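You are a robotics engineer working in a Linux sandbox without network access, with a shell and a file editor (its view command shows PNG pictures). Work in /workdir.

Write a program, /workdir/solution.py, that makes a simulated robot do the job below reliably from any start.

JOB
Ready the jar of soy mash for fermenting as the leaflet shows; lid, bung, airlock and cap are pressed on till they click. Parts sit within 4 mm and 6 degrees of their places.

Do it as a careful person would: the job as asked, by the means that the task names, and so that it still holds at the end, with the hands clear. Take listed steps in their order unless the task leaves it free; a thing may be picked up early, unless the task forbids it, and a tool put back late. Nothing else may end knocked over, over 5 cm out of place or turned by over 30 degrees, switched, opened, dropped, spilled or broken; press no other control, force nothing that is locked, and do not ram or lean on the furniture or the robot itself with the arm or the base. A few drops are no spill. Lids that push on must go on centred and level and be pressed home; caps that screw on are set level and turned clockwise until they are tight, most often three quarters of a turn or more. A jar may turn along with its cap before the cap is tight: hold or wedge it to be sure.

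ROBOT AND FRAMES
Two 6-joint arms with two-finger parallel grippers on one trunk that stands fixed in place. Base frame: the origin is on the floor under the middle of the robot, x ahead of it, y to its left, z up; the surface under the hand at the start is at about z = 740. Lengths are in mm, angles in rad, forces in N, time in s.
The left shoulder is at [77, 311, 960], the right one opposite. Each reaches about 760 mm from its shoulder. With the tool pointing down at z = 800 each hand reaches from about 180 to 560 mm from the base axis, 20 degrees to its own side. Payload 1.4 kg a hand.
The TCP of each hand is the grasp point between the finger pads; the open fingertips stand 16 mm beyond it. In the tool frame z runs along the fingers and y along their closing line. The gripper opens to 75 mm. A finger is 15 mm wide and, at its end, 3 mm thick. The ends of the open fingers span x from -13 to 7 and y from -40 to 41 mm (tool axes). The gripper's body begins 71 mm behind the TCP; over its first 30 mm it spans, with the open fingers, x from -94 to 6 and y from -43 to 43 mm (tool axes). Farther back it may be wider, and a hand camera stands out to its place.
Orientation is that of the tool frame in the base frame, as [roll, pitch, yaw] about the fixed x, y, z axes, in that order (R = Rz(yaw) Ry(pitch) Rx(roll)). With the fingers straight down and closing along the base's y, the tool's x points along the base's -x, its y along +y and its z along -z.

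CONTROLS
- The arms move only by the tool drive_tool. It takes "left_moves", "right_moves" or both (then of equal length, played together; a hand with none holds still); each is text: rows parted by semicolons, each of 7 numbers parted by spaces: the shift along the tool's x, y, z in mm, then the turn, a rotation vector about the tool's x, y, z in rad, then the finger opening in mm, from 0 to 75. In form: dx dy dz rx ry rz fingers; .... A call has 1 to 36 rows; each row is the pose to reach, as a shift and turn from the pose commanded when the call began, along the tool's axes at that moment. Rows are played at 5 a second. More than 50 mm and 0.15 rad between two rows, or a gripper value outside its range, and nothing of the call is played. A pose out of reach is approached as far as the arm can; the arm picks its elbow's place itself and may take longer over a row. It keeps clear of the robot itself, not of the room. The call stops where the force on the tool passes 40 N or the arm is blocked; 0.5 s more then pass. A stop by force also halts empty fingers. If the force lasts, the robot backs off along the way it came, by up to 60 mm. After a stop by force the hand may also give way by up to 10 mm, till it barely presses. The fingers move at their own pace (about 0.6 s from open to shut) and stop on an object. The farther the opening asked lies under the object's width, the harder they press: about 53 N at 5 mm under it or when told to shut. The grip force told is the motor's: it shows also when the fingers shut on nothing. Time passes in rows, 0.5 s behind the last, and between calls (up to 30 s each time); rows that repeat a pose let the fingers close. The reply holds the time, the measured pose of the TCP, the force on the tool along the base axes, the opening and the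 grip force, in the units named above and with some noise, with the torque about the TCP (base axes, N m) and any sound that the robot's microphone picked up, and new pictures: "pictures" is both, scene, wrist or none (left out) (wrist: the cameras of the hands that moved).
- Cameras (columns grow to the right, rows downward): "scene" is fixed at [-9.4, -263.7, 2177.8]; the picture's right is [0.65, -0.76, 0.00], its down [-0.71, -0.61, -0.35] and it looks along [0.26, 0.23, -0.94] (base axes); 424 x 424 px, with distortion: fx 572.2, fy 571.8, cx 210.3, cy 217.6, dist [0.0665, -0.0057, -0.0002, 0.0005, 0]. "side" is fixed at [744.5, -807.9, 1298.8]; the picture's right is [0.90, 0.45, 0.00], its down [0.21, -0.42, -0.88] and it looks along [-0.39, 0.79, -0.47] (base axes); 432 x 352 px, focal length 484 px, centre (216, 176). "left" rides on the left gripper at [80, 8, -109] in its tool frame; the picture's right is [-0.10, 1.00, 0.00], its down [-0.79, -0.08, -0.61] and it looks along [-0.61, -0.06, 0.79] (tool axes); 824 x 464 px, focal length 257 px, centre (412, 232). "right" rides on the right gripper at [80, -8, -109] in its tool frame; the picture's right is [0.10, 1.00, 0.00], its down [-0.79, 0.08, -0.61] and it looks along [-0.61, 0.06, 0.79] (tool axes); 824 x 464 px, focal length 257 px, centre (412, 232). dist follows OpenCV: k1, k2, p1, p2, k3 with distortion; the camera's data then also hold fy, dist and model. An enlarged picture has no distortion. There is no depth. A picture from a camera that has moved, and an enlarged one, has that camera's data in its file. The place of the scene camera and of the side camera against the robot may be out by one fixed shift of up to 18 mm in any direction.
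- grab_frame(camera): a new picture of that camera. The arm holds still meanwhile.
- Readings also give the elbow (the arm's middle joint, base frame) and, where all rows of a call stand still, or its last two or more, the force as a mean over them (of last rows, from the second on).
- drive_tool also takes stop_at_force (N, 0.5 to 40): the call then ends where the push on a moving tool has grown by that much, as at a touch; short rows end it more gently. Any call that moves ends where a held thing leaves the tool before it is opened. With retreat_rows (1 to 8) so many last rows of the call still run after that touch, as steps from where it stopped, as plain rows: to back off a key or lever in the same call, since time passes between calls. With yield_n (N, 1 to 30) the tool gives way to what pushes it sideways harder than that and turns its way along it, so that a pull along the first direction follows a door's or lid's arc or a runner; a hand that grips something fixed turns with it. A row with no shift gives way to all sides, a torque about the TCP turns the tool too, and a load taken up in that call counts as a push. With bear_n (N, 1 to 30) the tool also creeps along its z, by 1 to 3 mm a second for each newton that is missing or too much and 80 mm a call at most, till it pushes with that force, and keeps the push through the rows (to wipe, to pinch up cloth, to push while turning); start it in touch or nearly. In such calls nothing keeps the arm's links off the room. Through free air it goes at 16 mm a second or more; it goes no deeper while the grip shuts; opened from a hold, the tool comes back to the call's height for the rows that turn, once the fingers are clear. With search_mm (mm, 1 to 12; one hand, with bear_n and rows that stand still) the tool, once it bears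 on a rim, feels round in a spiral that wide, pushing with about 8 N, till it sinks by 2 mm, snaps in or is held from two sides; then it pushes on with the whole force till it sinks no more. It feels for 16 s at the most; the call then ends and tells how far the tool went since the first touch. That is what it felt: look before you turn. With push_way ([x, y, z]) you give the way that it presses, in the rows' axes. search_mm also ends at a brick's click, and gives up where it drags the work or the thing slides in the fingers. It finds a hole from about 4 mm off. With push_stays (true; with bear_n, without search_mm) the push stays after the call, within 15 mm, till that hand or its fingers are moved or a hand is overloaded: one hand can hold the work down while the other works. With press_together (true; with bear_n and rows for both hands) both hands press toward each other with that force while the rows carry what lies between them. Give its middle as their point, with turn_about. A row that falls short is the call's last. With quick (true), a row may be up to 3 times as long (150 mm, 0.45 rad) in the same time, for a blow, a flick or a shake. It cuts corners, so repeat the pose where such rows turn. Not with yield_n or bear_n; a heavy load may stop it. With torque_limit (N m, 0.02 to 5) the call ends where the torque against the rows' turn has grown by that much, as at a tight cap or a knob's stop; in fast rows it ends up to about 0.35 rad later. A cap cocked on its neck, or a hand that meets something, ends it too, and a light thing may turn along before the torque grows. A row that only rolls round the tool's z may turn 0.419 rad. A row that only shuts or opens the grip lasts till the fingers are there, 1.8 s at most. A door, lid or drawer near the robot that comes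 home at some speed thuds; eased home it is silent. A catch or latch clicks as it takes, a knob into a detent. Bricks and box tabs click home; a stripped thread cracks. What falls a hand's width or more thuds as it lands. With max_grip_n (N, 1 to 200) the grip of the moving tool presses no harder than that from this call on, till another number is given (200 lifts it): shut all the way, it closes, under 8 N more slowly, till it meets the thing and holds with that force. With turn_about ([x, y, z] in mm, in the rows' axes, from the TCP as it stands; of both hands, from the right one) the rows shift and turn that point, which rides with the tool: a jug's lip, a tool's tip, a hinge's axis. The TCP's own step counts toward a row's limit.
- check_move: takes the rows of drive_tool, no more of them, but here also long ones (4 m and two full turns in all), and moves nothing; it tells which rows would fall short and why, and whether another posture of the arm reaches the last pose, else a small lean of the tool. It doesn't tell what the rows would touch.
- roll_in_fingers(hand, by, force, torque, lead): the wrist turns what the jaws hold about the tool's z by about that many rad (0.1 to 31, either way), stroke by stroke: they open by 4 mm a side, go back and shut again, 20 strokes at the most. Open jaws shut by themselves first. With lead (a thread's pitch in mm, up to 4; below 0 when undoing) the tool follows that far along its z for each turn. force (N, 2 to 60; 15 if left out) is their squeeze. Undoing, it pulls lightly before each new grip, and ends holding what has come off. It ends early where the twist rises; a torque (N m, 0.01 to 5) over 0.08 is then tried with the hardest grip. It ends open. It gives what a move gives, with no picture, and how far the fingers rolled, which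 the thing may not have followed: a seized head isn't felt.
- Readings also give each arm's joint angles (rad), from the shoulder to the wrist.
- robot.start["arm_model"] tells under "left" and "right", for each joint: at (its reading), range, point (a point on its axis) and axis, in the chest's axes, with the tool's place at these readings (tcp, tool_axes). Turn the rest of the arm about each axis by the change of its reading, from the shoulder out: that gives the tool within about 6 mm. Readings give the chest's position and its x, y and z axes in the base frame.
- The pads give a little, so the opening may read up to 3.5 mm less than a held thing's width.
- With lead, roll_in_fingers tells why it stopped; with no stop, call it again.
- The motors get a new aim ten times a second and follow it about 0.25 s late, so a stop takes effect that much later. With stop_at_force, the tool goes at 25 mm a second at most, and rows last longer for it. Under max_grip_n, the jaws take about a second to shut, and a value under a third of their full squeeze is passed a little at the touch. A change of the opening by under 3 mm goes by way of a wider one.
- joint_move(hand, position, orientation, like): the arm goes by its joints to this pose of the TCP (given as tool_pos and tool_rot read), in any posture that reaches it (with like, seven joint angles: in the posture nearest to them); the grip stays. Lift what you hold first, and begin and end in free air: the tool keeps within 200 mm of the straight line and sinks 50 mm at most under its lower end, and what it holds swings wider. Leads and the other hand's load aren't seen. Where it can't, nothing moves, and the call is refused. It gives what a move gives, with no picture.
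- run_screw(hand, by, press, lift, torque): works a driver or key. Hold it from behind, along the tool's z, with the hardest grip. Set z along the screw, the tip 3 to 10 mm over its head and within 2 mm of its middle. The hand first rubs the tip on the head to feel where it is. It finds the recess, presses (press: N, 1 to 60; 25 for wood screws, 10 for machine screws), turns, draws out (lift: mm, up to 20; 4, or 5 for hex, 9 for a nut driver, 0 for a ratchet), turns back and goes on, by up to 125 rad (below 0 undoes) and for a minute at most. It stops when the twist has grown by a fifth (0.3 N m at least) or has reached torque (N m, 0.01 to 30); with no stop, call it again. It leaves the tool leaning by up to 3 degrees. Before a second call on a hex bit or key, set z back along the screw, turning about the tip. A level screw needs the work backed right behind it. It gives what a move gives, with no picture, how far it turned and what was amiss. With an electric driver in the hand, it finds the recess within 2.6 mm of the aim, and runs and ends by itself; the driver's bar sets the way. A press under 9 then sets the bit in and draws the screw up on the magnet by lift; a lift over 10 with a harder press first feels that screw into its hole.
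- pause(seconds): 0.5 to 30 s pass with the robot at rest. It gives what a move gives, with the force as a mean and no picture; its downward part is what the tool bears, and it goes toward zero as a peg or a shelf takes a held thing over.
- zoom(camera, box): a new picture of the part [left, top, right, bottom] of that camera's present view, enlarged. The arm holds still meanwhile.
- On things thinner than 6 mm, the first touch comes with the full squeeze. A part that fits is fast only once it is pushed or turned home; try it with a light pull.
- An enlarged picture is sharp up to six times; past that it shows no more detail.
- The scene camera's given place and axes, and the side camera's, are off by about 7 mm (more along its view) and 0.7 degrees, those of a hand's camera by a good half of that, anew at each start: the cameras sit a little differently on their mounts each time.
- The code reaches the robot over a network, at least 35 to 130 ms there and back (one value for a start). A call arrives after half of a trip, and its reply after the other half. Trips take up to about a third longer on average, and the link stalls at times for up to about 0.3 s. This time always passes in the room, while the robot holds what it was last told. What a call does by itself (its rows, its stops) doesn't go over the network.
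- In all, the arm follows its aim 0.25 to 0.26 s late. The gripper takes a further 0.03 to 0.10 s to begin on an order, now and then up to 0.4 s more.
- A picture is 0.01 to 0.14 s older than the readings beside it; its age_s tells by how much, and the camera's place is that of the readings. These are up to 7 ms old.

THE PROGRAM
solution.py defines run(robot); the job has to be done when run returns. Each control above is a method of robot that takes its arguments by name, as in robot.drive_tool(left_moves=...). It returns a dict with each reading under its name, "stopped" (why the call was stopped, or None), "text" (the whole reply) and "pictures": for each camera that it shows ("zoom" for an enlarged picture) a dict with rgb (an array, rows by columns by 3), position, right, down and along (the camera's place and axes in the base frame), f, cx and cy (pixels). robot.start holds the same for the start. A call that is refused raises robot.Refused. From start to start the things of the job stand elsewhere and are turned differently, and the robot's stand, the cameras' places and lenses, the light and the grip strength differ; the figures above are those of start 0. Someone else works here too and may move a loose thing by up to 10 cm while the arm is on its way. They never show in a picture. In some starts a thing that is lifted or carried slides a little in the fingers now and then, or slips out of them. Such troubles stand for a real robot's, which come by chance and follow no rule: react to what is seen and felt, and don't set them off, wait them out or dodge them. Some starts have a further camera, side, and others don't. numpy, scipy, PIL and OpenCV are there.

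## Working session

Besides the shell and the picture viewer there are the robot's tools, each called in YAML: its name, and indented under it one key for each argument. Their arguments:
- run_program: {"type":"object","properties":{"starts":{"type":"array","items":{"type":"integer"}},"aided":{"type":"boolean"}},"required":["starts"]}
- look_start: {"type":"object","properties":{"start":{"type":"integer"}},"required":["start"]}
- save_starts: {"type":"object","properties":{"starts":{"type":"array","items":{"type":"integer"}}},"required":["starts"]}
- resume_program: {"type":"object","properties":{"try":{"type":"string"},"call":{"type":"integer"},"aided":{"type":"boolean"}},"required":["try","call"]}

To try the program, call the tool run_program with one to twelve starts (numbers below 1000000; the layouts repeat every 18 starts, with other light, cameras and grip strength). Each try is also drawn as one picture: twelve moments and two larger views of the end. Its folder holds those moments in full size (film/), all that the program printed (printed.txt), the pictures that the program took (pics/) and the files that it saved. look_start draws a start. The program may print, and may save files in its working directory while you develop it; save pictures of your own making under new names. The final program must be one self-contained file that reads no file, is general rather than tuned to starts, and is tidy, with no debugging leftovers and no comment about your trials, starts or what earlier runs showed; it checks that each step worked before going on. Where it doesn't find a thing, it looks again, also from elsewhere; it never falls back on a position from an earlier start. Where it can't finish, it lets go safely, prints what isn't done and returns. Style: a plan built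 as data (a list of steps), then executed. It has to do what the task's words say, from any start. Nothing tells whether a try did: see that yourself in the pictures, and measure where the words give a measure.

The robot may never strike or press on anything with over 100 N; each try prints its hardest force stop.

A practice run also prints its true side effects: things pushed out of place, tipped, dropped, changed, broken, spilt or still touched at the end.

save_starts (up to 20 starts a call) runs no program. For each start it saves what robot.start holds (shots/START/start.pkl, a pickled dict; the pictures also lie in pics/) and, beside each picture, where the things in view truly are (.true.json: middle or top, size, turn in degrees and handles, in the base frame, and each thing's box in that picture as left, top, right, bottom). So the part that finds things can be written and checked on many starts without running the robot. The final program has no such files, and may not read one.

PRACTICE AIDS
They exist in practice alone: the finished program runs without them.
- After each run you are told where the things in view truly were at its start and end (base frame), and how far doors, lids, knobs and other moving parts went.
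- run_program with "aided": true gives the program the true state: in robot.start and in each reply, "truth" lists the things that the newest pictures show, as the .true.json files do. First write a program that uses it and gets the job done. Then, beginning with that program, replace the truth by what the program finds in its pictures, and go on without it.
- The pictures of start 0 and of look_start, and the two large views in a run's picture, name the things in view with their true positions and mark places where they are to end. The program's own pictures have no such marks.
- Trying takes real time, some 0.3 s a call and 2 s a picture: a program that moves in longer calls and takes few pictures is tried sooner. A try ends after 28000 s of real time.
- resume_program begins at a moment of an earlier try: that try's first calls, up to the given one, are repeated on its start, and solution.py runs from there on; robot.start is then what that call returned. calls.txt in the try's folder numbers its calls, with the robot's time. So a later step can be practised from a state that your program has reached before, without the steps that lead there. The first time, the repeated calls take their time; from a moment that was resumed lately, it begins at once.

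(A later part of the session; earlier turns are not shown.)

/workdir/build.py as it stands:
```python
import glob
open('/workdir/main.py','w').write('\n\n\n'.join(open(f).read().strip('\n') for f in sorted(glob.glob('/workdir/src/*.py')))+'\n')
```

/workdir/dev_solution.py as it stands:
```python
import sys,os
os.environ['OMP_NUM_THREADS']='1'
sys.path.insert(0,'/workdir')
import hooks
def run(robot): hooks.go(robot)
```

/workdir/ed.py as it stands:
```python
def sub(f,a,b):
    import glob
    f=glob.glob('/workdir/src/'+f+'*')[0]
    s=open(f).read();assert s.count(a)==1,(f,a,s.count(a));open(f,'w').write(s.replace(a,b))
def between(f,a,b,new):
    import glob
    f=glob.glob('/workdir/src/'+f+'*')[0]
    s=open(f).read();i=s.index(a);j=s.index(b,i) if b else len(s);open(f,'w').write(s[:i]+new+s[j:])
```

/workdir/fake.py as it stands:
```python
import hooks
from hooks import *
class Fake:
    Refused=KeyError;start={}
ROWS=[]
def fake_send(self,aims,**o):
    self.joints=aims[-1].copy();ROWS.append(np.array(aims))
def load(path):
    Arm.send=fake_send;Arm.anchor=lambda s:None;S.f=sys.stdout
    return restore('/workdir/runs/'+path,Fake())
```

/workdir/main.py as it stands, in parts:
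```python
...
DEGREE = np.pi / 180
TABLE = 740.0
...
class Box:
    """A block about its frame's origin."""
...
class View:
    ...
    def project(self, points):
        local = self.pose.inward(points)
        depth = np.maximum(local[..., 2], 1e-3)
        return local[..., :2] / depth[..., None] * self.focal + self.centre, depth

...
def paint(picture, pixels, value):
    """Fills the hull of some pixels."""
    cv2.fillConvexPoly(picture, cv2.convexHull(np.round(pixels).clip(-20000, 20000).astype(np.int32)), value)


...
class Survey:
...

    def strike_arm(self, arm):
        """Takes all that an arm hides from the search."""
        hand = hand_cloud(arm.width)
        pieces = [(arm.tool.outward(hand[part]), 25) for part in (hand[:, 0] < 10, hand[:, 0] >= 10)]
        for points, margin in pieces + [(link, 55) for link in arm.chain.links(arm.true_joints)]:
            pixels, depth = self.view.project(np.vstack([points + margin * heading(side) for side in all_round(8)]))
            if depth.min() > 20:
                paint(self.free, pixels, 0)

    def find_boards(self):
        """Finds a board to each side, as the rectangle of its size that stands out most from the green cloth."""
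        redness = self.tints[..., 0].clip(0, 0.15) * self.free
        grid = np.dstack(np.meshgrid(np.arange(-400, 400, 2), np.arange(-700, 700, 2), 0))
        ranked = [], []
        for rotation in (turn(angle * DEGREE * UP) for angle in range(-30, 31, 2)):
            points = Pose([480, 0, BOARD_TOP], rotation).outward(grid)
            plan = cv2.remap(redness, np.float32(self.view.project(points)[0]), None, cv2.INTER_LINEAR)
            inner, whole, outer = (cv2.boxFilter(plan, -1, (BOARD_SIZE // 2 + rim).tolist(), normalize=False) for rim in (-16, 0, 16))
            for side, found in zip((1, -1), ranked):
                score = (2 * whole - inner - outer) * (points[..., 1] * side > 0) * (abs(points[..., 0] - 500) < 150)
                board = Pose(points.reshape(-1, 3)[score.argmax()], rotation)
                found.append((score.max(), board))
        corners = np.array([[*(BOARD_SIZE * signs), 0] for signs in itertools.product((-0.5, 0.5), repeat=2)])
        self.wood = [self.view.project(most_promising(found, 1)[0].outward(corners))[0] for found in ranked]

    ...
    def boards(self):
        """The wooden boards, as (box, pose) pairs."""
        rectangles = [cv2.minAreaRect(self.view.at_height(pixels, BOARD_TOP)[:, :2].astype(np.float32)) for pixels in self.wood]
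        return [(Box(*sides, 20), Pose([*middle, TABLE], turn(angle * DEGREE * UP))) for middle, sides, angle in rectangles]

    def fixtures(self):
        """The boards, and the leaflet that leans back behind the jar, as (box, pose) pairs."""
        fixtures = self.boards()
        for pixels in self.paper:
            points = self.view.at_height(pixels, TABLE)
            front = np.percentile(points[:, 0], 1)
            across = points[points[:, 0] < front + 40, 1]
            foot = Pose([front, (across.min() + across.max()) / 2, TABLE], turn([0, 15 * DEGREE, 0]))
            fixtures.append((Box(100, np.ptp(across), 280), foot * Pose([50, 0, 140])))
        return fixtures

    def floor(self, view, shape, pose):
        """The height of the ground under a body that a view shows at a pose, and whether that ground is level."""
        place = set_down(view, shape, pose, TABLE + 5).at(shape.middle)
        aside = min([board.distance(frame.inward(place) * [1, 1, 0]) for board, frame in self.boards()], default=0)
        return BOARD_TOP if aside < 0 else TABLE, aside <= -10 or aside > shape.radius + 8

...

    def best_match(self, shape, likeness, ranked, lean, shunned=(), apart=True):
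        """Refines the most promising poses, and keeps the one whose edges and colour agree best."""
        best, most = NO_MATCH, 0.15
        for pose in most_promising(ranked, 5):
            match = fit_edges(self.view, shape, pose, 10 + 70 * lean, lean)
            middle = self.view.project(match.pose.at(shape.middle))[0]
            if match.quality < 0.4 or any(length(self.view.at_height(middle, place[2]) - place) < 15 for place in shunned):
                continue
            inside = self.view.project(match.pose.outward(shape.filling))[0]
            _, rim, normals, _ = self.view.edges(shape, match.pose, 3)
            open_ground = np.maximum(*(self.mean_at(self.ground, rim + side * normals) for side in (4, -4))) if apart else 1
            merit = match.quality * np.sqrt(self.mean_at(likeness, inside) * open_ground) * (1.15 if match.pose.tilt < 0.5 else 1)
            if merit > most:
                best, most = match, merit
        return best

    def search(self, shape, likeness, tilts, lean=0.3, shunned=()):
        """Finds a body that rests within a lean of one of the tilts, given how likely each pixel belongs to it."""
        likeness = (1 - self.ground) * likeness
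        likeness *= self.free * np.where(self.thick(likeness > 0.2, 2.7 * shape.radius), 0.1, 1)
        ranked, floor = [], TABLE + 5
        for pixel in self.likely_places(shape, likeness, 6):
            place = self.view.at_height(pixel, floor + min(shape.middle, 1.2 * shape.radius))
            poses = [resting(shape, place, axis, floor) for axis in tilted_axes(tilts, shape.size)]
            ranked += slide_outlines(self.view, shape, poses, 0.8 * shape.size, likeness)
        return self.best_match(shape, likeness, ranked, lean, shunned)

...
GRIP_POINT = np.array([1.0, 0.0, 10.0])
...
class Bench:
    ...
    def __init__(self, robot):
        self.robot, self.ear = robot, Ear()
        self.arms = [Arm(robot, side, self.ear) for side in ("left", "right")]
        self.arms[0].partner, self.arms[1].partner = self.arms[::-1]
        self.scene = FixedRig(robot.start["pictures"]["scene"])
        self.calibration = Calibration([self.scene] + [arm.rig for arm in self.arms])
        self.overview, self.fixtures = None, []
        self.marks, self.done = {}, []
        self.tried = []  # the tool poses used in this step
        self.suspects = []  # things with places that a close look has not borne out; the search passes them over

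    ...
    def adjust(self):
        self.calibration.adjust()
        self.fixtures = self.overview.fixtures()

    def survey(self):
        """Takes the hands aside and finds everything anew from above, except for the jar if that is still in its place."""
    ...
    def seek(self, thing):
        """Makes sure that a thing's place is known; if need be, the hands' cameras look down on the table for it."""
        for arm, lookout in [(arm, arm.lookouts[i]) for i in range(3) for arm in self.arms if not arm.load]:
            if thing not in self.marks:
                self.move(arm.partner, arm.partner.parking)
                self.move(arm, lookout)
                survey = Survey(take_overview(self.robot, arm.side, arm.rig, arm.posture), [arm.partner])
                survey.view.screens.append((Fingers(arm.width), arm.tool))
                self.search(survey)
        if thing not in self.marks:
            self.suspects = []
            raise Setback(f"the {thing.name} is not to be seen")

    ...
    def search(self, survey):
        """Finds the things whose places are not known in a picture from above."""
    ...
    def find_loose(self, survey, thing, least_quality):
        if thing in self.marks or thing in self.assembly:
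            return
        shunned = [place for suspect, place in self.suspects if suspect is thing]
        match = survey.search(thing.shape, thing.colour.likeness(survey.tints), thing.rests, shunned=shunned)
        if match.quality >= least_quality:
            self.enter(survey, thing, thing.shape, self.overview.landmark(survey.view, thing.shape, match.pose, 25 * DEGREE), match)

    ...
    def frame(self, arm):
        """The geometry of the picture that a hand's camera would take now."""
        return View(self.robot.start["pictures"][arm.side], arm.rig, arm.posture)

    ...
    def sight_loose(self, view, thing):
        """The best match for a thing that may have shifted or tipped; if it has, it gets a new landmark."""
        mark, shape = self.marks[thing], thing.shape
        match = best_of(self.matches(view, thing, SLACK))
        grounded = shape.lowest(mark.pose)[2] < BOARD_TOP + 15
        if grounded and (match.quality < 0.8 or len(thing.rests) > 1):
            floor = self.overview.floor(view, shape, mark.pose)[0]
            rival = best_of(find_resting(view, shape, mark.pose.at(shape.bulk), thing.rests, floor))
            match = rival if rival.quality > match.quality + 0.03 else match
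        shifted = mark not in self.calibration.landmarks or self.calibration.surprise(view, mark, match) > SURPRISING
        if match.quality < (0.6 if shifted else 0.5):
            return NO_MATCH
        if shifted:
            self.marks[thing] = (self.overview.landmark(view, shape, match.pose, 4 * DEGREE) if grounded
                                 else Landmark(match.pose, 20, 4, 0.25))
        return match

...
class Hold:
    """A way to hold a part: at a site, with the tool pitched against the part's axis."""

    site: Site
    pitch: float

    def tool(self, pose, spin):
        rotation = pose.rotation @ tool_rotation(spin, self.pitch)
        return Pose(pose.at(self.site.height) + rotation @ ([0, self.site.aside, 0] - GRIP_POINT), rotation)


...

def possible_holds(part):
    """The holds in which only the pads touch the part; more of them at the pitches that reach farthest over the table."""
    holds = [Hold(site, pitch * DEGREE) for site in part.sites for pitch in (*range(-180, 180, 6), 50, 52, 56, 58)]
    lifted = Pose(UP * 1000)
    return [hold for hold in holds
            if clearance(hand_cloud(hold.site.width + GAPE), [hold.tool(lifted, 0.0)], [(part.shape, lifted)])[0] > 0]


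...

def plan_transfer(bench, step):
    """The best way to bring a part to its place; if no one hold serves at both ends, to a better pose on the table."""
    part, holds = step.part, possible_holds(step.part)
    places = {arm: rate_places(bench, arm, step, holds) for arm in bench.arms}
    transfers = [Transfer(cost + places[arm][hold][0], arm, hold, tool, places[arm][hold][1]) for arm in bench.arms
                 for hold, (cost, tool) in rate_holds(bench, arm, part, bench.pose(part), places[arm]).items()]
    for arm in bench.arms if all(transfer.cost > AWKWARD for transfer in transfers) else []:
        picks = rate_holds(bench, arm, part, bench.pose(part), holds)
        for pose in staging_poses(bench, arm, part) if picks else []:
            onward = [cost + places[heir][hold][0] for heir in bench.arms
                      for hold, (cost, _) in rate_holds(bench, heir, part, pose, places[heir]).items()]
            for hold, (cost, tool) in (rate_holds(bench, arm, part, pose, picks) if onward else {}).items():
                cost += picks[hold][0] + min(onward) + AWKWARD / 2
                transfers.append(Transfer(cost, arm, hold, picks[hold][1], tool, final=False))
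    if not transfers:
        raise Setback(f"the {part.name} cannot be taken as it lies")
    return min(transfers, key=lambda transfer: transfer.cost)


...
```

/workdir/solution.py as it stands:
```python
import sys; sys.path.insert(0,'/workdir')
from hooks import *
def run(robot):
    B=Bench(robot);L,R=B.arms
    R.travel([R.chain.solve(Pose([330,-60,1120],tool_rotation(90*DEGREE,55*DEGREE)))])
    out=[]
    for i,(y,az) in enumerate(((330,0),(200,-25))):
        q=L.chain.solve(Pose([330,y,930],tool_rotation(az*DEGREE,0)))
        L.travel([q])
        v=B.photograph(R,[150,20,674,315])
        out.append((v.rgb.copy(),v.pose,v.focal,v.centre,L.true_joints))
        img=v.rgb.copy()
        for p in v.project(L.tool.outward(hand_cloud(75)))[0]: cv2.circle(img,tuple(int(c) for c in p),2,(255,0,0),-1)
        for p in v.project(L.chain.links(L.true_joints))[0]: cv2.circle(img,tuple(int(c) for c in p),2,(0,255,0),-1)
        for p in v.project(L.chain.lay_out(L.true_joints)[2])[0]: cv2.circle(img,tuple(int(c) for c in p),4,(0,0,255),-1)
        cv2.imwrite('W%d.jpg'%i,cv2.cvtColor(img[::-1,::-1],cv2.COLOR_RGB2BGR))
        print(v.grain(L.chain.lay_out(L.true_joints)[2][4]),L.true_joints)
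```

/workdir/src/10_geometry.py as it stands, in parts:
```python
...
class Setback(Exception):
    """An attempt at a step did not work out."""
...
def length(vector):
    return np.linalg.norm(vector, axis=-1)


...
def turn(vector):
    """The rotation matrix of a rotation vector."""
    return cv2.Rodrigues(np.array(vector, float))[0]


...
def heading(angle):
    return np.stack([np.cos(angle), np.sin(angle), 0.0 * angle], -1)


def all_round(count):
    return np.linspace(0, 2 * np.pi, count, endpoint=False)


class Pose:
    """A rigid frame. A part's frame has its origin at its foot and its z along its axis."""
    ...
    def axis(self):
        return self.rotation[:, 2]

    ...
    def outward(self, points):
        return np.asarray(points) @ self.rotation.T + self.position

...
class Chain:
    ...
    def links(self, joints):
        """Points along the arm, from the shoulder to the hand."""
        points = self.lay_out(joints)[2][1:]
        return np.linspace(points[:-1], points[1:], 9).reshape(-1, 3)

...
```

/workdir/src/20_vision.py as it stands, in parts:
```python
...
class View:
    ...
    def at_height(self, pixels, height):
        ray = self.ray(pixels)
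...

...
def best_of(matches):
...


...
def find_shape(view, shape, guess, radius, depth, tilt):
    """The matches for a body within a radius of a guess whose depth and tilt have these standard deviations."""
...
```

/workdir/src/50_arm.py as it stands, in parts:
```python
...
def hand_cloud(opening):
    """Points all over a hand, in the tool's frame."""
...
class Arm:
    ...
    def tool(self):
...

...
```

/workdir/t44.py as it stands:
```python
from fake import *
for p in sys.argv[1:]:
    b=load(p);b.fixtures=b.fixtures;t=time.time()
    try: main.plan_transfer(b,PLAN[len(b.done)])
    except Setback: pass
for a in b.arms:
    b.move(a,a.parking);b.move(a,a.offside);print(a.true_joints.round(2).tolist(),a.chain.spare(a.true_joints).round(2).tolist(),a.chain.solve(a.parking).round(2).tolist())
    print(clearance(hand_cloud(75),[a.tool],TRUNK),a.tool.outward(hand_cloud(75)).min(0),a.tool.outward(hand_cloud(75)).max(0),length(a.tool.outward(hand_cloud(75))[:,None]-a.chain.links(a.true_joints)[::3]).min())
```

```bash
cd /workdir; grep -n "class Box" -A22 src/20_vision.py; cat > /tmp/e.py <<'E'
from ed import *
sub('70','''    """A way to hold a part: at a site, with the tool pitched against the part's axis."""

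    site: Site
    pitch: float
''','''    """A way to hold a part: at a site, with the tool pitched against the part's axis and drawn back by so much."""

    site: Site
    pitch: float
    back: float = 0.0
''')
sub('70','([0, self.site.aside, 0] - GRIP_POINT)','([0, self.site.aside, -self.back] - GRIP_POINT)')
sub('70','def possible_holds(part):','def possible_holds(part, back=0.0):')
sub('70','Hold(site, pitch * DEGREE) for site','Hold(site, pitch * DEGREE, back) for site')
sub('70','''def plan_transfer(bench, step):
    """The best way to bring a part to its place; if no one hold serves at both ends, to a better pose on the table."""
    part, holds = step.part, possible_holds(step.part)
''','''def possible_transfers(bench, step, holds):
    """The ways to bring a part to its place; if no one hold serves well at both ends, also to a better pose on the table."""
    part = step.part
''')
sub('70','''    if not transfers:
        raise Setback(f"the {part.name} cannot be taken as it lies")
    return min(transfers, key=lambda transfer: transfer.cost)
''','''    return transfers


def plan_transfer(bench, step):
    """The best transfer for a step. Where room is short, the part is taken with the very tips of the fingers."""
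    for back in 0.0, 3.5:
        transfers = possible_transfers(bench, step, possible_holds(step.part, back))
        if transfers:
            return min(transfers, key=lambda transfer: transfer.cost)
    raise Setback(f"the {step.part.name} cannot be taken as it lies")
''')
sub('40','''            if match.quality < 0.4 or any(length(self.view.at_height(middle, place[2]) - place) < 15 for place in shunned):''',
'''            if match.quality < 0.4 or sum(length(self.view.at_height(middle, place[2]) - place) < 15 for place in doubted) > 1:''')
sub('40','lean, shunned=(), apart=True):\n        """Refines the most promising poses, and keeps the one whose edges and colour agree best."""',
 'lean, doubted=(), apart=True):\n        """Refines the most promising poses; keeps the one whose edges and colour agree best, but none at a place doubted twice."""')
sub('40','lean=0.3, shunned=()','lean=0.3, doubted=()')
sub('40','ranked, lean, shunned)','ranked, lean, doubted)')
sub('60','shunned = [','doubted = [')
sub('60','shunned=shunned','doubted=doubted')
sub('60','has not borne out; the search passes them over','has not borne out')
sub('60','''            match = rival if rival.quality > match.quality + 0.03 else match
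''','''            match = rival if rival.quality > match.quality + 0.03 else match
        if 0.4 < match.quality < 0.7:
            match = best_of([match, *find_shape(view, shape, match.pose, 8, 6, 0.13)])
''')
E
PYTHONPATH=$PYTHONPATH:/workdir python3 /tmp/e.py; python3 build.py; grep -n shunned sb.py hooks.py
```

```text
82:class Box:
83-    """A block about its frame's origin."""
84-
85-    def __init__(self, *sides):
86-        self.half = np.array(sides) / 2
87-        self.size = length(self.half)
88-
89-    def distance(self, points):
90-        beyond = abs(points) - self.half
91-        return length(np.maximum(beyond, 0)) + np.minimum(beyond.max(-1), 0)
92-
93-
94-class Cloud:
95-    """A body known by points on it that lie some 20 mm apart."""
96-
97-    def __init__(self, points):
98-        self.tree = cKDTree(points)
99-
100-    def distance(self, points):
101-        return self.tree.query(points, distance_upper_bound=100)[0].clip(max=100) - 10
102-
103-
104-class Fingers:
```

View /workdir/runs/076_start242/S088.jpg

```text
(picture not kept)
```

```bash
cd /workdir; cat > /tmp/e.py <<'E'
from ed import *
sub('20','''        self.size = length(self.half)

    def distance(self, points):
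        beyond''','''        self.size = length(self.half)
        self.corners = self.half * list(itertools.product((1, -1), repeat=3))

    def distance(self, points):
        beyond''')
between('40','    def strike_arm(self, arm):','    def find_boards(self):','''    def strike_hull(self, points, margin):
        pixels, depth = self.view.project(np.vstack([points + margin * heading(side) for side in all_round(8)]))
        if depth.min() > 20:
            paint(self.free, pixels, 0)

    def strike_arm(self, arm):
        """Takes all that an arm hides from the search."""
        hand = hand_cloud(arm.width)
        for part in hand[:, 0] < 10, hand[:, 0] >= 10:
            self.strike_hull(arm.tool.outward(hand[part]), 25)
        for link in arm.chain.links(arm.true_joints):
            self.strike_hull(link, 55)

''')
between('40','    def fixtures(self):','    def floor(self','''    def leaflets(self):
        """The leaflet that leans back behind the jar, if it was found, as (box, pose) pairs."""
        leaflets = []
        for pixels in self.paper:
            points = self.view.at_height(pixels, TABLE)
            front = np.percentile(points[:, 0], 1)
            across = points[points[:, 0] < front + 40, 1]
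            foot = Pose([front, (across.min() + across.max()) / 2, TABLE], turn([0, 15 * DEGREE, 0]))
            leaflets.append((Box(100, np.ptp(across), 280), foot * Pose([50, 0, 140])))
        return leaflets

''')
sub('60','self.fixtures = self.overview.fixtures()','self.fixtures = self.overview.boards() + self.overview.leaflets()')
sub('60','''                self.search(survey)
        if thing not in self.marks:''','''                for box, frame in self.overview.leaflets():
                    survey.strike_hull(frame.outward(box.corners).clip(max=[np.inf, np.inf, TABLE + 60]), 8)
                self.search(survey)
        if thing not in self.marks:''')
E
PYTHONPATH=$PYTHONPATH:/workdir python3 /tmp/e.py; python3 build.py; grep -n "fixtures()" *.py | grep -v "^t[0-9]"; python3 t44.py 076_start242/ck9.pkl 076_start234/ck9.pkl 076_start240/ck9.pkl 2>&1 | grep -E "plan|SETB|Error"; cp dev_solution.py solution.py
```

```text
sb.py:36:        bx,f=b.overview.fixtures()[-1];L=[t for t in T if 'weight board' in t['name']];front=f.outward(np.array([-50,0,-140.]))[0]
[375 0] plan thermometer right STAGE c11.1 h60 ph126 [ 588. -231.  764.] az73 p38 -> [ 280. -127.  765.] az90 p50
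[354 0] plan thermometer right STAGE c21.7 h60 ph-84 [ 451. -248.  775.] az-51 p6 -> [ 282. -200.  768.] az180 p8
[379 0] plan thermometer right STAGE c9.7 h60 ph126 [ 619. -461.  764.] az15 p36 -> [ 280. -127.  765.] az90 p50
```

run_program:
  starts: [243,244,245,246,247,248,252,257,258,260,255,253]
  aided: true

```text
start 243: the program ran to its end; ended at 779 s after 425 calls; force stops 0; side effects: none; picture: runs/078_start243/film.png
truly, at the start (base frame, mm): mash jar middle [560.0, 33.0, 800.0], turned -99.0 degrees; pressing plate middle [609.0, 441.0, 769.0], turned 25.0 degrees; stoneware weight middle [465.0, 364.0, 758.0], turned -89.0 degrees; stoneware weight middle [467.0, 274.0, 758.0], turned -89.0 degrees; sealing ring middle [564.0, 196.0, 754.0], turned -89.0 degrees; airlock float middle [660.0, -331.0, 754.0], turned -11.0 degrees; dial thermometer middle [347.0, -229.0, 750.0], turned 54.0 degrees; jar lid middle [572.0, -156.0, 765.0], turned 81.0 degrees; bored bung middle [488.0, -250.0, 761.0], turned 140.0 degrees; airlock middle [373.0, -117.0, 773.0], turned -27.0 degrees; airlock cap middle [490.0, -330.0, 757.0], turned 129.0 degrees; weight board middle [527.0, 271.0, 745.0], turned -89.0 degrees; airlock board middle [533.0, -210.0, 765.0], turned -90.0 degrees
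truly, at the end (base frame, mm): mash jar middle [560.0, 33.0, 800.0], turned -99.0 degrees; pressing plate middle [561.0, 51.0, 829.0], turned -38.0 degrees; stoneware weight middle [561.0, 50.0, 835.0], turned -123.0 degrees; stoneware weight middle [560.0, 50.0, 819.0], turned -114.0 degrees; sealing ring middle [563.0, 50.0, 844.0], turned -116.0 degrees; airlock float middle [561.0, 49.0, 916.0], turned 3.0 degrees; dial thermometer middle [550.0, -28.0, 794.0], turned 148.0 degrees; jar lid middle [563.0, 50.0, 865.0], turned 104.0 degrees; bored bung middle [563.0, 50.0, 881.0], turned 173.0 degrees; airlock middle [563.0, 50.0, 905.0], turned -28.0 degrees; airlock cap middle [562.0, 50.0, 936.0], turned 169.0 degrees; weight board middle [527.0, 271.0, 745.0], turned -89.0 degrees; airlock board middle [533.0, -210.0, 765.0], turned -90.0 degrees
The jar is ready.

start 244: the program ran to its end; ended at 1033 s after 507 calls; force stops 0; side effects: none; picture: runs/078_start244/film.png
truly, at the start (base frame, mm): mash jar middle [519.0, 40.0, 800.0], turned 64.0 degrees; pressing plate middle [611.0, 422.0, 769.0], turned 101.0 degrees; stoneware weight middle [423.0, 385.0, 758.0], turned -90.0 degrees; stoneware weight middle [423.0, 295.0, 758.0], turned -90.0 degrees; sealing ring middle [518.0, 215.0, 754.0], turned -90.0 degrees; airlock float middle [397.0, -361.0, 754.0], turned 150.0 degrees; dial thermometer middle [231.0, -136.0, 774.0], turned -81.0 degrees; jar lid middle [503.0, -126.0, 765.0], turned -87.0 degrees; bored bung middle [383.0, -116.0, 761.0], turned -173.0 degrees; airlock middle [461.0, -325.0, 783.0], turned -82.0 degrees; airlock cap middle [372.0, -287.0, 755.0], turned -20.0 degrees; airlock board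 middle [469.0, -207.0, 765.0], turned -87.0 degrees; weight board middle [483.0, 290.0, 745.0], turned -90.0 degrees
truly, at the end (base frame, mm): mash jar middle [519.0, 40.0, 800.0], turned 64.0 degrees; pressing plate middle [511.0, 26.0, 829.0], turned 41.0 degrees; stoneware weight middle [512.0, 25.0, 819.0], turned -137.0 degrees; stoneware weight middle [512.0, 25.0, 835.0], turned -129.0 degrees; sealing ring middle [511.0, 26.0, 844.0], turned -117.0 degrees; airlock float middle [512.0, 26.0, 915.0], turned -170.0 degrees; dial thermometer middle [547.0, 96.0, 794.0], turned -115.0 degrees; jar lid middle [512.0, 25.0, 864.0], turned -75.0 degrees; bored bung middle [512.0, 25.0, 880.0], turned -164.0 degrees; airlock middle [512.0, 25.0, 904.0], turned -41.0 degrees; airlock cap middle [512.0, 26.0, 935.0], turned 25.0 degrees; weight board middle [483.0, 290.0, 745.0], turned -90.0 degrees; airlock board middle [469.0, -207.0, 765.0], turned -88.0 degrees
Setback: the pressing plate is not where it was.
The jar is ready.

start 245: the program ran to its end; ended at 1493 s after 834 calls; force stops 0; side effects: none; picture: runs/078_start245/film.png
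truly, at the start (base frame, mm): mash jar middle [566.0, 31.0, 800.0], turned -93.0 degrees; pressing plate middle [637.0, 407.0, 771.0], turned -81.0 degrees; stoneware weight middle [466.0, 377.0, 758.0], turned -90.0 degrees; stoneware weight middle [466.0, 287.0, 758.0], turned -90.0 degrees; sealing ring middle [562.0, 208.0, 754.0], turned -90.0 degrees; airlock float middle [378.0, -216.0, 754.0], turned 81.0 degrees; dial thermometer middle [412.0, -359.0, 750.0], turned -171.0 degrees; jar lid middle [482.0, -212.0, 765.0], turned -163.0 degrees; bored bung middle [380.0, -171.0, 751.0], turned -175.0 degrees; airlock middle [596.0, -341.0, 783.0], turned -43.0 degrees; airlock cap middle [659.0, -255.0, 747.0], turned -9.0 degrees; weight board middle [526.0, 283.0, 745.0], turned -90.0 degrees; airlock board middle [513.0, -209.0, 765.0], turned -90.0 degrees
truly, at the end (base frame, mm): mash jar middle [566.0, 31.0, 800.0], turned -93.0 degrees; pressing plate middle [566.0, 48.0, 829.0], turned -112.0 degrees; stoneware weight middle [567.0, 48.0, 835.0], turned -126.0 degrees; stoneware weight middle [566.0, 47.0, 819.0], turned -173.0 degrees; sealing ring middle [568.0, 47.0, 844.0], turned 65.0 degrees; airlock float middle [566.0, 46.0, 915.0], turned 121.0 degrees; dial thermometer middle [564.0, -32.0, 794.0], turned -85.0 degrees; jar lid middle [567.0, 47.0, 864.0], turned -132.0 degrees; bored bung middle [567.0, 47.0, 880.0], turned 126.0 degrees; airlock middle [567.0, 47.0, 904.0], turned -2.0 degrees; airlock cap middle [567.0, 48.0, 935.0], turned -24.0 degrees; weight board middle [526.0, 283.0, 745.0], turned -90.0 degrees; airlock board middle [513.0, -209.0, 765.0], turned -90.0 degrees
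truly, parts that move: gift box left back ear turns from 90 (shut) to 0 (open) degrees: 0 at the start, 0 to 0 on the way, 0 at the end
Setback: the pressing plate is not where it was.
Setback: the left arm did not get there (stopped in row 13 (left hand): the held thing left the tool; the commanded pose is now the measured one).
Setback: the left arm did not get there (stopped in row 18 (left hand): the held thing left the tool; the commanded pose is now the measured one).
The jar is ready.

start 246: the program ran to its end; ended at 823 s after 443 calls; force stops 0; side effects: none; picture: runs/078_start246/film.png
truly, at the start (base frame, mm): mash jar middle [500.0, 7.0, 800.0], turned -96.0 degrees; pressing plate middle [628.0, 291.0, 763.0], turned 48.0 degrees; stoneware weight middle [423.0, 335.0, 758.0], turned -90.0 degrees; stoneware weight middle [423.0, 245.0, 758.0], turned -90.0 degrees; sealing ring middle [518.0, 165.0, 754.0], turned -90.0 degrees; airlock float middle [363.0, -390.0, 754.0], turned 2.0 degrees; dial thermometer middle [296.0, -154.0, 750.0], turned 150.0 degrees; jar lid middle [646.0, -367.0, 760.0], turned 102.0 degrees; bored bung middle [443.0, -441.0, 751.0], turned -165.0 degrees; airlock middle [594.0, -262.0, 783.0], turned -87.0 degrees; airlock cap middle [388.0, -252.0, 752.0], turned 27.0 degrees; airlock board middle [504.0, -253.0, 765.0], turned -86.0 degrees; weight board middle [483.0, 240.0, 745.0], turned -90.0 degrees
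truly, at the end (base frame, mm): mash jar middle [500.0, 7.0, 800.0], turned -96.0 degrees; pressing plate middle [501.0, 24.0, 829.0], turned 6.0 degrees; stoneware weight middle [501.0, 23.0, 835.0], turned -124.0 degrees; stoneware weight middle [501.0, 24.0, 819.0], turned -110.0 degrees; sealing ring middle [502.0, 23.0, 844.0], turned -108.0 degrees; airlock float middle [501.0, 23.0, 915.0], turned 57.0 degrees; dial thermometer middle [494.0, -55.0, 794.0], turned 94.0 degrees; jar lid middle [502.0, 24.0, 864.0], turned 140.0 degrees; bored bung middle [502.0, 24.0, 880.0], turned -111.0 degrees; airlock middle [502.0, 24.0, 904.0], turned -51.0 degrees; airlock cap middle [502.0, 23.0, 935.0], turned 53.0 degrees; weight board middle [483.0, 240.0, 745.0], turned -90.0 degrees; airlock board middle [504.0, -253.0, 765.0], turned -86.0 degrees
The jar is ready.

start 247: the program ran to its end; ended at 1072 s after 532 calls; force stops 0; side effects: none; picture: runs/078_start247/film.png
truly, at the start (base frame, mm): mash jar middle [542.0, 51.0, 800.0], turned -96.0 degrees; pressing plate middle [664.0, 376.0, 769.0], turned 113.0 degrees; stoneware weight middle [473.0, 385.0, 758.0], turned -90.0 degrees; stoneware weight middle [473.0, 295.0, 758.0], turned -90.0 degrees; sealing ring middle [568.0, 215.0, 754.0], turned -90.0 degrees; airlock float middle [497.0, -293.0, 764.0], turned -107.0 degrees; dial thermometer middle [457.0, -289.0, 784.0], turned 135.0 degrees; jar lid middle [553.0, -110.0, 765.0], turned -158.0 degrees; bored bung middle [566.0, -369.0, 751.0], turned -92.0 degrees; airlock middle [610.0, -318.0, 773.0], turned 112.0 degrees; airlock cap middle [435.0, -131.0, 757.0], turned -173.0 degrees; weight board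 middle [533.0, 290.0, 745.0], turned -90.0 degrees; airlock board middle [501.0, -202.0, 765.0], turned -92.0 degrees
truly, at the end (base frame, mm): mash jar middle [542.0, 49.0, 800.0], turned -96.0 degrees; pressing plate middle [544.0, 67.0, 829.0], turned 79.0 degrees; stoneware weight middle [544.0, 67.0, 835.0], turned -129.0 degrees; stoneware weight middle [544.0, 67.0, 819.0], turned -108.0 degrees; sealing ring middle [544.0, 65.0, 844.0], turned -105.0 degrees; airlock float middle [545.0, 67.0, 915.0], turned -132.0 degrees; dial thermometer middle [536.0, -12.0, 794.0], turned -126.0 degrees; jar lid middle [544.0, 66.0, 864.0], turned -137.0 degrees; bored bung middle [544.0, 66.0, 880.0], turned -36.0 degrees; airlock middle [544.0, 66.0, 904.0], turned 138.0 degrees; airlock cap middle [545.0, 66.0, 934.0], turned -158.0 degrees; weight board middle [533.0, 290.0, 745.0], turned -90.0 degrees; airlock board middle [496.0, -202.0, 765.0], turned -93.0 degrees
Setback: the float is stuck.
Not done: press home a part that was heard to pop loose again.

start 248: the program ran to its end; ended at 813 s after 408 calls; force stops 0; side effects: none; picture: runs/078_start248/film.png
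truly, at the start (base frame, mm): mash jar middle [537.0, 52.0, 800.0], turned -83.0 degrees; pressing plate middle [654.0, 424.0, 770.0], turned -171.0 degrees; stoneware weight middle [473.0, 385.0, 758.0], turned -90.0 degrees; stoneware weight middle [473.0, 295.0, 758.0], turned -90.0 degrees; sealing ring middle [568.0, 215.0, 754.0], turned -90.0 degrees; airlock float middle [486.0, -388.0, 754.0], turned 24.0 degrees; dial thermometer middle [396.0, -134.0, 774.0], turned -125.0 degrees; jar lid middle [566.0, -111.0, 765.0], turned 167.0 degrees; bored bung middle [411.0, -292.0, 751.0], turned 143.0 degrees; airlock middle [368.0, -140.0, 773.0], turned 177.0 degrees; airlock cap middle [436.0, -354.0, 753.0], turned 14.0 degrees; airlock board middle [533.0, -210.0, 765.0], turned -90.0 degrees; weight board middle [533.0, 290.0, 745.0], turned -90.0 degrees
truly, at the end (base frame, mm): mash jar middle [537.0, 52.0, 800.0], turned -83.0 degrees; pressing plate middle [535.0, 69.0, 829.0], turned 151.0 degrees; stoneware weight middle [535.0, 69.0, 819.0], turned -124.0 degrees; stoneware weight middle [535.0, 69.0, 835.0], turned -110.0 degrees; sealing ring middle [536.0, 68.0, 844.0], turned -107.0 degrees; airlock float middle [535.0, 70.0, 916.0], turned 67.0 degrees; dial thermometer middle [544.0, -11.0, 794.0], turned -146.0 degrees; jar lid middle [535.0, 69.0, 865.0], turned 172.0 degrees; bored bung middle [535.0, 69.0, 881.0], turned 179.0 degrees; airlock middle [535.0, 69.0, 905.0], turned -168.0 degrees; airlock cap middle [535.0, 68.0, 936.0], turned 142.0 degrees; weight board middle [533.0, 290.0, 745.0], turned -90.0 degrees; airlock board middle [533.0, -210.0, 765.0], turned -90.0 degrees
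The jar is ready.

start 252: the program ran to its end; ended at 953 s after 526 calls; force stops 0; side effects: none; picture: runs/078_start252/film.png
truly, at the start (base frame, mm): mash jar middle [522.0, 8.0, 800.0], turned 4.0 degrees; pressing plate middle [556.0, 442.0, 773.0], turned -173.0 degrees; stoneware weight middle [421.0, 416.0, 758.0], turned -91.0 degrees; stoneware weight middle [560.0, 283.0, 758.0], turned 146.0 degrees; sealing ring middle [487.0, 173.0, 753.0], turned 4.0 degrees; airlock float middle [476.0, -343.0, 764.0], turned 13.0 degrees; dial thermometer middle [482.0, -261.0, 766.0], turned -126.0 degrees; jar lid middle [521.0, -130.0, 765.0], turned -90.0 degrees; bored bung middle [338.0, -178.0, 751.0], turned 48.0 degrees; airlock middle [614.0, -285.0, 773.0], turned -167.0 degrees; airlock cap middle [393.0, -260.0, 757.0], turned 87.0 degrees; weight board middle [480.0, 321.0, 745.0], turned -91.0 degrees; airlock board middle [483.0, -210.0, 765.0], turned -90.0 degrees
truly, at the end (base frame, mm): mash jar middle [522.0, 8.0, 800.0], turned 4.0 degrees; pressing plate middle [505.0, 8.0, 829.0], turned 131.0 degrees; stoneware weight middle [506.0, 8.0, 835.0], turned -140.0 degrees; stoneware weight middle [506.0, 8.0, 819.0], turned 108.0 degrees; sealing ring middle [506.0, 6.0, 844.0], turned 6.0 degrees; airlock float middle [504.0, 6.0, 915.0], turned 55.0 degrees; dial thermometer middle [583.0, 12.0, 794.0], turned -12.0 degrees; jar lid middle [505.0, 6.0, 864.0], turned -68.0 degrees; bored bung middle [505.0, 6.0, 880.0], turned 51.0 degrees; airlock middle [505.0, 6.0, 904.0], turned -136.0 degrees; airlock cap middle [505.0, 6.0, 935.0], turned 139.0 degrees; weight board middle [480.0, 321.0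, 745.0], turned -91.0 degrees; airlock board middle [483.0, -210.0, 765.0], turned -90.0 degrees
The jar is ready.

start 257: the program ran to its end; ended at 1236 s after 657 calls; force stops 0; side effects: none; picture: runs/078_start257/film.png
truly, at the start (base frame, mm): mash jar middle [519.0, -7.0, 800.0], turned 28.0 degrees; pressing plate middle [598.0, 301.0, 770.0], turned -112.0 degrees; stoneware weight middle [423.0, 335.0, 758.0], turned -90.0 degrees; stoneware weight middle [423.0, 245.0, 758.0], turned -90.0 degrees; sealing ring middle [518.0, 165.0, 754.0], turned -90.0 degrees; airlock float middle [477.0, -449.0, 754.0], turned -132.0 degrees; dial thermometer middle [653.0, -374.0, 750.0], turned -21.0 degrees; jar lid middle [507.0, -179.0, 765.0], turned -94.0 degrees; bored bung middle [562.0, -357.0, 751.0], turned -67.0 degrees; airlock middle [437.0, -389.0, 783.0], turned 101.0 degrees; airlock cap middle [338.0, -260.0, 747.0], turned 27.0 degrees; airlock board middle [463.0, -256.0, 765.0], turned -94.0 degrees; weight board middle [483.0, 240.0, 745.0], turned -90.0 degrees
truly, at the end (base frame, mm): mash jar middle [518.0, -7.0, 800.0], turned 28.0 degrees; pressing plate middle [504.0, -14.0, 829.0], turned -152.0 degrees; stoneware weight middle [504.0, -15.0, 835.0], turned -128.0 degrees; stoneware weight middle [505.0, -14.0, 819.0], turned -118.0 degrees; sealing ring middle [504.0, -15.0, 844.0], turned -119.0 degrees; airlock float middle [504.0, -15.0, 916.0], turned -78.0 degrees; dial thermometer middle [574.0, 22.0, 794.0], turned 39.0 degrees; jar lid middle [504.0, -15.0, 865.0], turned -77.0 degrees; bored bung middle [504.0, -15.0, 881.0], turned -23.0 degrees; airlock middle [504.0, -15.0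, 905.0], turned 145.0 degrees; airlock cap middle [504.0, -15.0, 936.0], turned 55.0 degrees; airlock board middle [462.0, -256.0, 765.0], turned -94.0 degrees; weight board middle [483.0, 240.0, 745.0], turned -90.0 degrees
Setback: the thermometer cannot be taken as it lies.
Setback: the thermometer cannot be taken as it lies.
Setback: the thermometer cannot be taken as it lies.
The jar is ready.

start 258: the program ran to its end; ended at 1023 s after 518 calls; force stops 0; side effects: none; picture: runs/078_start258/film.png
truly, at the start (base frame, mm): mash jar middle [515.0, -14.0, 800.0], turned -69.0 degrees; pressing plate middle [595.0, 288.0, 771.0], turned -5.0 degrees; stoneware weight middle [423.0, 335.0, 758.0], turned -90.0 degrees; stoneware weight middle [423.0, 245.0, 758.0], turned -90.0 degrees; sealing ring middle [518.0, 165.0, 754.0], turned -90.0 degrees; airlock float middle [329.0, -188.0, 754.0], turned -127.0 degrees; dial thermometer middle [578.0, -482.0, 756.0], turned 106.0 degrees; jar lid middle [555.0, -194.0, 765.0], turned 171.0 degrees; bored bung middle [366.0, -306.0, 754.0], turned 93.0 degrees; airlock middle [451.0, -297.0, 783.0], turned 133.0 degrees; airlock cap middle [404.0, -405.0, 754.0], turned -108.0 degrees; weight board middle [483.0, 240.0, 745.0], turned -90.0 degrees; airlock board middle [483.0, -260.0, 765.0], turned -90.0 degrees
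truly, at the end (base frame, mm): mash jar middle [515.0, -14.0, 800.0], turned -69.0 degrees; pressing plate middle [508.0, 4.0, 829.0], turned -44.0 degrees; stoneware weight middle [508.0, 4.0, 835.0], turned -131.0 degrees; stoneware weight middle [508.0, 4.0, 819.0], turned -115.0 degrees; sealing ring middle [509.0, 1.0, 844.0], turned -120.0 degrees; airlock float middle [508.0, 1.0, 915.0], turned -132.0 degrees; dial thermometer middle [537.0, -73.0, 794.0], turned -178.0 degrees; jar lid middle [509.0, 1.0, 864.0], turned -164.0 degrees; bored bung middle [509.0, 1.0, 880.0], turned -132.0 degrees; airlock middle [509.0, 1.0, 904.0], turned 172.0 degrees; airlock cap middle [509.0, 2.0, 935.0], turned 14.0 degrees; weight board middle [483.0, 240.0, 745.0], turned -90.0 degrees; airlock board middle [483.0, -260.0, 765.0], turned -90.0 degrees
Setback: the first weight is not where it was.
The jar is ready.

start 260: the program ran to its end; ended at 847 s after 412 calls; force stops 0; side effects: none; picture: runs/078_start260/film.png
truly, at the start (base frame, mm): mash jar middle [500.0, -132.0, 800.0], turned -172.0 degrees; pressing plate middle [615.0, 206.0, 769.0], turned 138.0 degrees; stoneware weight middle [423.0, 235.0, 758.0], turned -90.0 degrees; stoneware weight middle [423.0, 145.0, 758.0], turned -90.0 degrees; sealing ring middle [518.0, 65.0, 754.0], turned -90.0 degrees; airlock float middle [411.0, -527.0, 754.0], turned 77.0 degrees; dial thermometer middle [565.0, -258.0, 756.0], turned 144.0 degrees; jar lid middle [609.0, -389.0, 761.0], turned -171.0 degrees; bored bung middle [467.0, -532.0, 751.0], turned -174.0 degrees; airlock middle [433.0, -342.0, 783.0], turned 89.0 degrees; airlock cap middle [465.0, -464.0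, 757.0], turned 85.0 degrees; weight board middle [483.0, 140.0, 745.0], turned -90.0 degrees; airlock board middle [472.0, -354.0, 765.0], turned -88.0 degrees
truly, at the end (base frame, mm): mash jar middle [500.0, -132.0, 800.0], turned -172.0 degrees; pressing plate middle [516.0, -128.0, 829.0], turned 102.0 degrees; stoneware weight middle [517.0, -127.0, 819.0], turned -127.0 degrees; stoneware weight middle [516.0, -128.0, 835.0], turned -122.0 degrees; sealing ring middle [516.0, -129.0, 844.0], turned -101.0 degrees; airlock float middle [516.0, -129.0, 915.0], turned 134.0 degrees; dial thermometer middle [270.0, -153.0, 750.0], turned -180.0 degrees; jar lid middle [516.0, -130.0, 864.0], turned -149.0 degrees; bored bung middle [516.0, -130.0, 880.0], turned -118.0 degrees; airlock middle [516.0, -130.0, 904.0], turned 114.0 degrees; airlock cap middle [516.0, -130.0, 935.0], turned 128.0 degrees; airlock board middle [472.0, -354.0, 765.0], turned -88.0 degrees; weight board middle [483.0, 140.0, 745.0], turned -90.0 degrees
Setback: the pressing plate is not where it was.
Setback: the right arm did not get there (out of reach).
Setback: the right arm did not get there (out of reach).
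Setback: the right arm did not get there (out of reach).
Setback: the right arm did not get there (out of reach).
Setback: the right arm did not get there (out of reach).
Setback: the left arm did not get there (out of reach).
Setback: the left arm did not get there (out of reach).
Setback: the left arm did not get there (out of reach).
Setback: the right arm did not get there (out of reach).
Setback: the left arm did not get there (out of reach).
Setback: the left arm did not get there (out of reach).
Setback: the left arm did not get there (out of reach).
Not done: fit the thermometer to the sleeve.

start 255: the program ran to its end; ended at 912 s after 480 calls; force stops 0; side effects: none; picture: runs/078_start255/film.png
truly, at the start (base frame, mm): mash jar middle [554.0, 52.0, 800.0], turned -83.0 degrees; pressing plate middle [676.0, 345.0, 763.0], turned 27.0 degrees; stoneware weight middle [473.0, 385.0, 758.0], turned -90.0 degrees; stoneware weight middle [473.0, 295.0, 758.0], turned -90.0 degrees; sealing ring middle [568.0, 215.0, 754.0], turned -90.0 degrees; airlock float middle [464.0, -41.0, 754.0], turned 8.0 degrees; dial thermometer middle [623.0, -342.0, 766.0], turned 174.0 degrees; jar lid middle [614.0, -125.0, 765.0], turned 91.0 degrees; bored bung middle [460.0, -213.0, 761.0], turned -100.0 degrees; airlock middle [399.0, -134.0, 773.0], turned 116.0 degrees; airlock cap middle [396.0, -312.0, 747.0], turned 179.0 degrees; airlock board middle [533.0, -210.0, 765.0], turned -90.0 degrees; weight board middle [533.0, 290.0, 745.0], turned -90.0 degrees
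truly, at the end (base frame, mm): mash jar middle [554.0, 52.0, 800.0], turned -83.0 degrees; pressing plate middle [553.0, 69.0, 829.0], turned -6.0 degrees; stoneware weight middle [553.0, 70.0, 819.0], turned -122.0 degrees; stoneware weight middle [552.0, 68.0, 835.0], turned -113.0 degrees; sealing ring middle [552.0, 68.0, 844.0], turned -108.0 degrees; airlock float middle [553.0, 67.0, 915.0], turned 38.0 degrees; dial thermometer middle [563.0, -10.0, 794.0], turned 160.0 degrees; jar lid middle [552.0, 68.0, 864.0], turned 112.0 degrees; bored bung middle [552.0, 68.0, 880.0], turned -80.0 degrees; airlock middle [552.0, 68.0, 904.0], turned 130.0 degrees; airlock cap middle [553.0, 68.0, 935.0], turned -141.0 degrees; weight board middle [533.0, 290.0, 745.0], turned -90.0 degrees; airlock board middle [533.0, -210.0, 765.0], turned -90.0 degrees
The jar is ready.

start 253: the program ran to its end; ended at 982 s after 522 calls; force stops 0; side effects: none; picture: runs/078_start253/film.png
truly, at the start (base frame, mm): mash jar middle [538.0, -53.0, 800.0], turned -87.0 degrees; pressing plate middle [646.0, 280.0, 771.0], turned -76.0 degrees; stoneware weight middle [473.0, 285.0, 758.0], turned -90.0 degrees; stoneware weight middle [473.0, 195.0, 758.0], turned -90.0 degrees; sealing ring middle [568.0, 115.0, 754.0], turned -90.0 degrees; airlock float middle [563.0, -472.0, 754.0], turned -78.0 degrees; dial thermometer middle [294.0, -205.0, 774.0], turned -134.0 degrees; jar lid middle [567.0, -228.0, 765.0], turned -89.0 degrees; bored bung middle [452.0, -266.0, 761.0], turned 169.0 degrees; airlock middle [442.0, -358.0, 783.0], turned -1.0 degrees; airlock cap middle [649.0, -425.0, 747.0], turned -134.0 degrees; weight board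 middle [533.0, 190.0, 745.0], turned -90.0 degrees; airlock board middle [530.0, -308.0, 765.0], turned -89.0 degrees
truly, at the end (base frame, mm): mash jar middle [538.0, -53.0, 800.0], turned -87.0 degrees; pressing plate middle [538.0, -35.0, 829.0], turned -109.0 degrees; stoneware weight middle [539.0, -35.0, 819.0], turned -129.0 degrees; stoneware weight middle [539.0, -35.0, 835.0], turned -109.0 degrees; sealing ring middle [538.0, -37.0, 844.0], turned -94.0 degrees; airlock float middle [537.0, -37.0, 915.0], turned -7.0 degrees; dial thermometer middle [541.0, -115.0, 794.0], turned -44.0 degrees; jar lid middle [538.0, -37.0, 864.0], turned -66.0 degrees; bored bung middle [538.0, -37.0, 880.0], turned -161.0 degrees; airlock middle [538.0, -37.0, 904.0], turned 38.0 degrees; airlock cap middle [538.0, -36.0, 935.0], turned -80.0 degrees; airlock board middle [530.0, -308.0, 765.0], turned -89.0 degrees; weight board middle [533.0, 190.0, 745.0], turned -90.0 degrees
Setback: the pressing plate is not where it was.
The jar is ready.
```

```bash
cd /workdir; awk '/=== STEP 9/{p=1} p' runs/078_start260/trace.txt | grep -v vsTruth | grep -E "plan|CALL|SETB|fingers" | sed "s/'head pan[^]]*\]', //" | head -14 | cut -c1-330; echo; awk '/=== STEP 7/{p=1} p' runs/078_start247/trace.txt | grep -E "STEP|plan|heard|SETB|loose|CHECK|lower|fingers 0|press" | sed "s/'head pan[^]]*\]', //" | cut -c1-150 | head -40
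```

```text
[375 726] plan thermometer right STAGE c9.5 h60 ph114 [ 585. -234.  768.] az64 p25 -> [ 280. -128.  769.] az90 p38
[381 778] fingers 0 -> 30.7 ff50.7 tool [ 586.  -234.   767.1] F [-0.1  1.7  1. ]
[387 800] fingers 51 -> 50.8 ff0.1 tool [ 276.6 -127.9  767. ] F [-0.9 -0.4  2.2]
[389 803] fingers 75 -> 74.9 ff0.1 tool [ 277.9 -127.1  806.4] F [-0.2 -1.2  0.3]
[389 803] plan thermometer right final c1.5 h60 ph42 [ 276. -114.  764.] az-95 p34 -> [ 438. -137.  865.] az12 p42
[390 809] CALL drive_tool None ['right hand out of reach, approached as far as the arm can: row 12 (row 12: the arm would meet the other arm; short by 2.0 mm and 0.052 rad)']
[390 809] SETBACK the right arm did not get there (out of reach)
[392 812] CALL drive_tool None ['right hand out of reach, approached as far as the arm can: row 2 (row 2: the arm would meet the other arm; short by 5.0 mm and 0.0 rad)']
[392 812] SETBACK the right arm did not get there (out of reach)
[394 814] CALL drive_tool None ['right hand out of reach, approached as far as the arm can: row 2 (row 2: the arm would meet the other arm; short by 4.0 mm and 0.0 rad)']
[394 814] SETBACK the right arm did not get there (out of reach)
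[396 817] CALL drive_tool None ['right hand out of reach, approached as far as the arm can: row 2 (row 2: the arm would meet the other arm; short by 3.0 mm and 0.0 rad)']
[396 817] SETBACK the right arm did not get there (out of reach)
[398 819] CALL drive_tool None ['right hand out of reach, approached as far as the arm can: row 2 (row 2: the arm would meet the other arm; short by 5.0 mm and 0.0 rad)']

[315 545] === STEP 7 float real 485 cpu 67
[315 545] plan float right final c2.5 h25 ph50 [ 502. -294.  782.] az-2 p50 -> [549.  62. 962.] az36 p50
[318 555] plan float right final c3.1 h25 ph48 [ 569. -306.  787.] az6 p46 -> [550.  62. 963.] az36 p48
[320 561] plan float right final c3.0 h25 ph50 [ 545. -301.  795.] az-31 p49 -> [549.  62. 962.] az36 p50
[327 577] fingers 0 -> 19.6 ff52.7 tool [ 545.1 -300.6  795.2] F [-0.9 -0.7 -0.4]
[328 579] comes_loose False [-7.1  0.4  4.9]
[331 584] SETBACK the float is stuck
[350 605] === STEP 7 float real 551 cpu 81
[350 605] plan float right final c3.3 h25 ph48 [ 498. -300.  782.] az59 p48 -> [550.  62. 963.] az36 p48
[358 630] fingers 0 -> 20.5 ff53.3 tool [ 497.9 -300.2  781.4] F [ 0.1 -0.9  0.2]
[359 632] comes_loose True [-0.3 -0.3 15.6]
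[376 668] lower True vs seat [-0.8 -0.5 25.5 -1.2  2.2] F [-3.5 -3.4 -0.2]
[381 673] CHECK float () True [0.5 0.6 0.7 0.4 0.3]
[381 673] === STEP 8 cap real 628 cpu 93
[381 673] plan cap right final c3.1 h12 ph48 [ 435. -132.  768.] az20 p48 -> [550.  62. 950.] az36 p48
[388 696] fingers 0 -> 40.2 ff52.9 tool [ 433.5 -131.7  767.7] F [-0.5 -0.4 -0.1]
[389 698] comes_loose True [ 0.4 -0.1 16.2]
[411 736] lower True vs seat [-0.4 -0.5  4.6 -1.1  0.9] F [-0.9 -1.2  1.2]
[416 740] CHECK cap (5.5,) True [0.4 0.6 1.1 0.1 0.1]
[419 753] fingers 0 -> 0.0 ff41.1 tool [547.9  60.  968.6] F [-0.6 -1.2 -0.3]
[425 764] press 2.5 moved [0.1 0.9 0.3] F [-2.5 -1.1 -0.8] clicked False
[426 769] press 4 moved [ 1.5 -0.7  0.4] F [ 0.   0.4 -1.1] clicked False
[427 773] press 6 moved [ 0.1  0.4 -0.4] F [-0.2  0.3  0.6] clicked False
[428 777] CALL drive_tool None ['heard: pop']
[428 777] press 9 moved [-0.   1.1  0. ] F [ 2.3  1.9 -1.5] clicked False
[430 780] plan cap left final c1.3 h12 ph42 [550.  68. 947.] az-23 p42 -> [549.  68. 951.] az-24 p42
[439 808] fingers 0 -> 40.5 ff53.0 tool [550.8  68.6 947.5] F [ 0.  -0.2  0.1]
[440 810] comes_loose True [-0.6  0.5 12.8]
[451 832] lower True vs seat [-0.5 -0.1  5.4  0.6  0.8] F [-1.7 -0.1  1.1]
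[456 836] CHECK cap (5.5,) True [0.4 0.1 0.9 0.1 0.3]
[459 848] fingers 0 -> 0.0 ff41.2 tool [546.8  71.2 965.4] F [-0.3 -0.1  0.9]
[465 859] CALL drive_tool None ['heard: snap']
[465 859] press 2.5 moved [0.6 0.  1.6] F [-0.5  0.   0.3] clicked True
[466 864] press 4 moved [-0.3 -0.8 -1.5] F [-1.2  0.2  1.7] clicked True
[467 868] press 6 moved [0.6 0.9 0.1] F [ 1.5 -0.2  0.1] clicked True
[468 872] press 9 moved [ 0.9  0.  -0.3] F [ 0.1  0.1 -0.4] clicked True
[470 875] === STEP 9 thermometer real 856 cpu 119
[470 875] plan thermometer right STAGE c9.8 h28 ph-120 [ 449. -288.  794.] az6 p60 -> [ 280. -278.  765.] az90 p30
[477 922] fingers 0 -> 3.5 ff53.0 tool [ 450.7 -288.6  795.8] F [ 0.1 -0.5  0. ]
[478 924] comes_loose True [-0.1  0.5 15.3]
```

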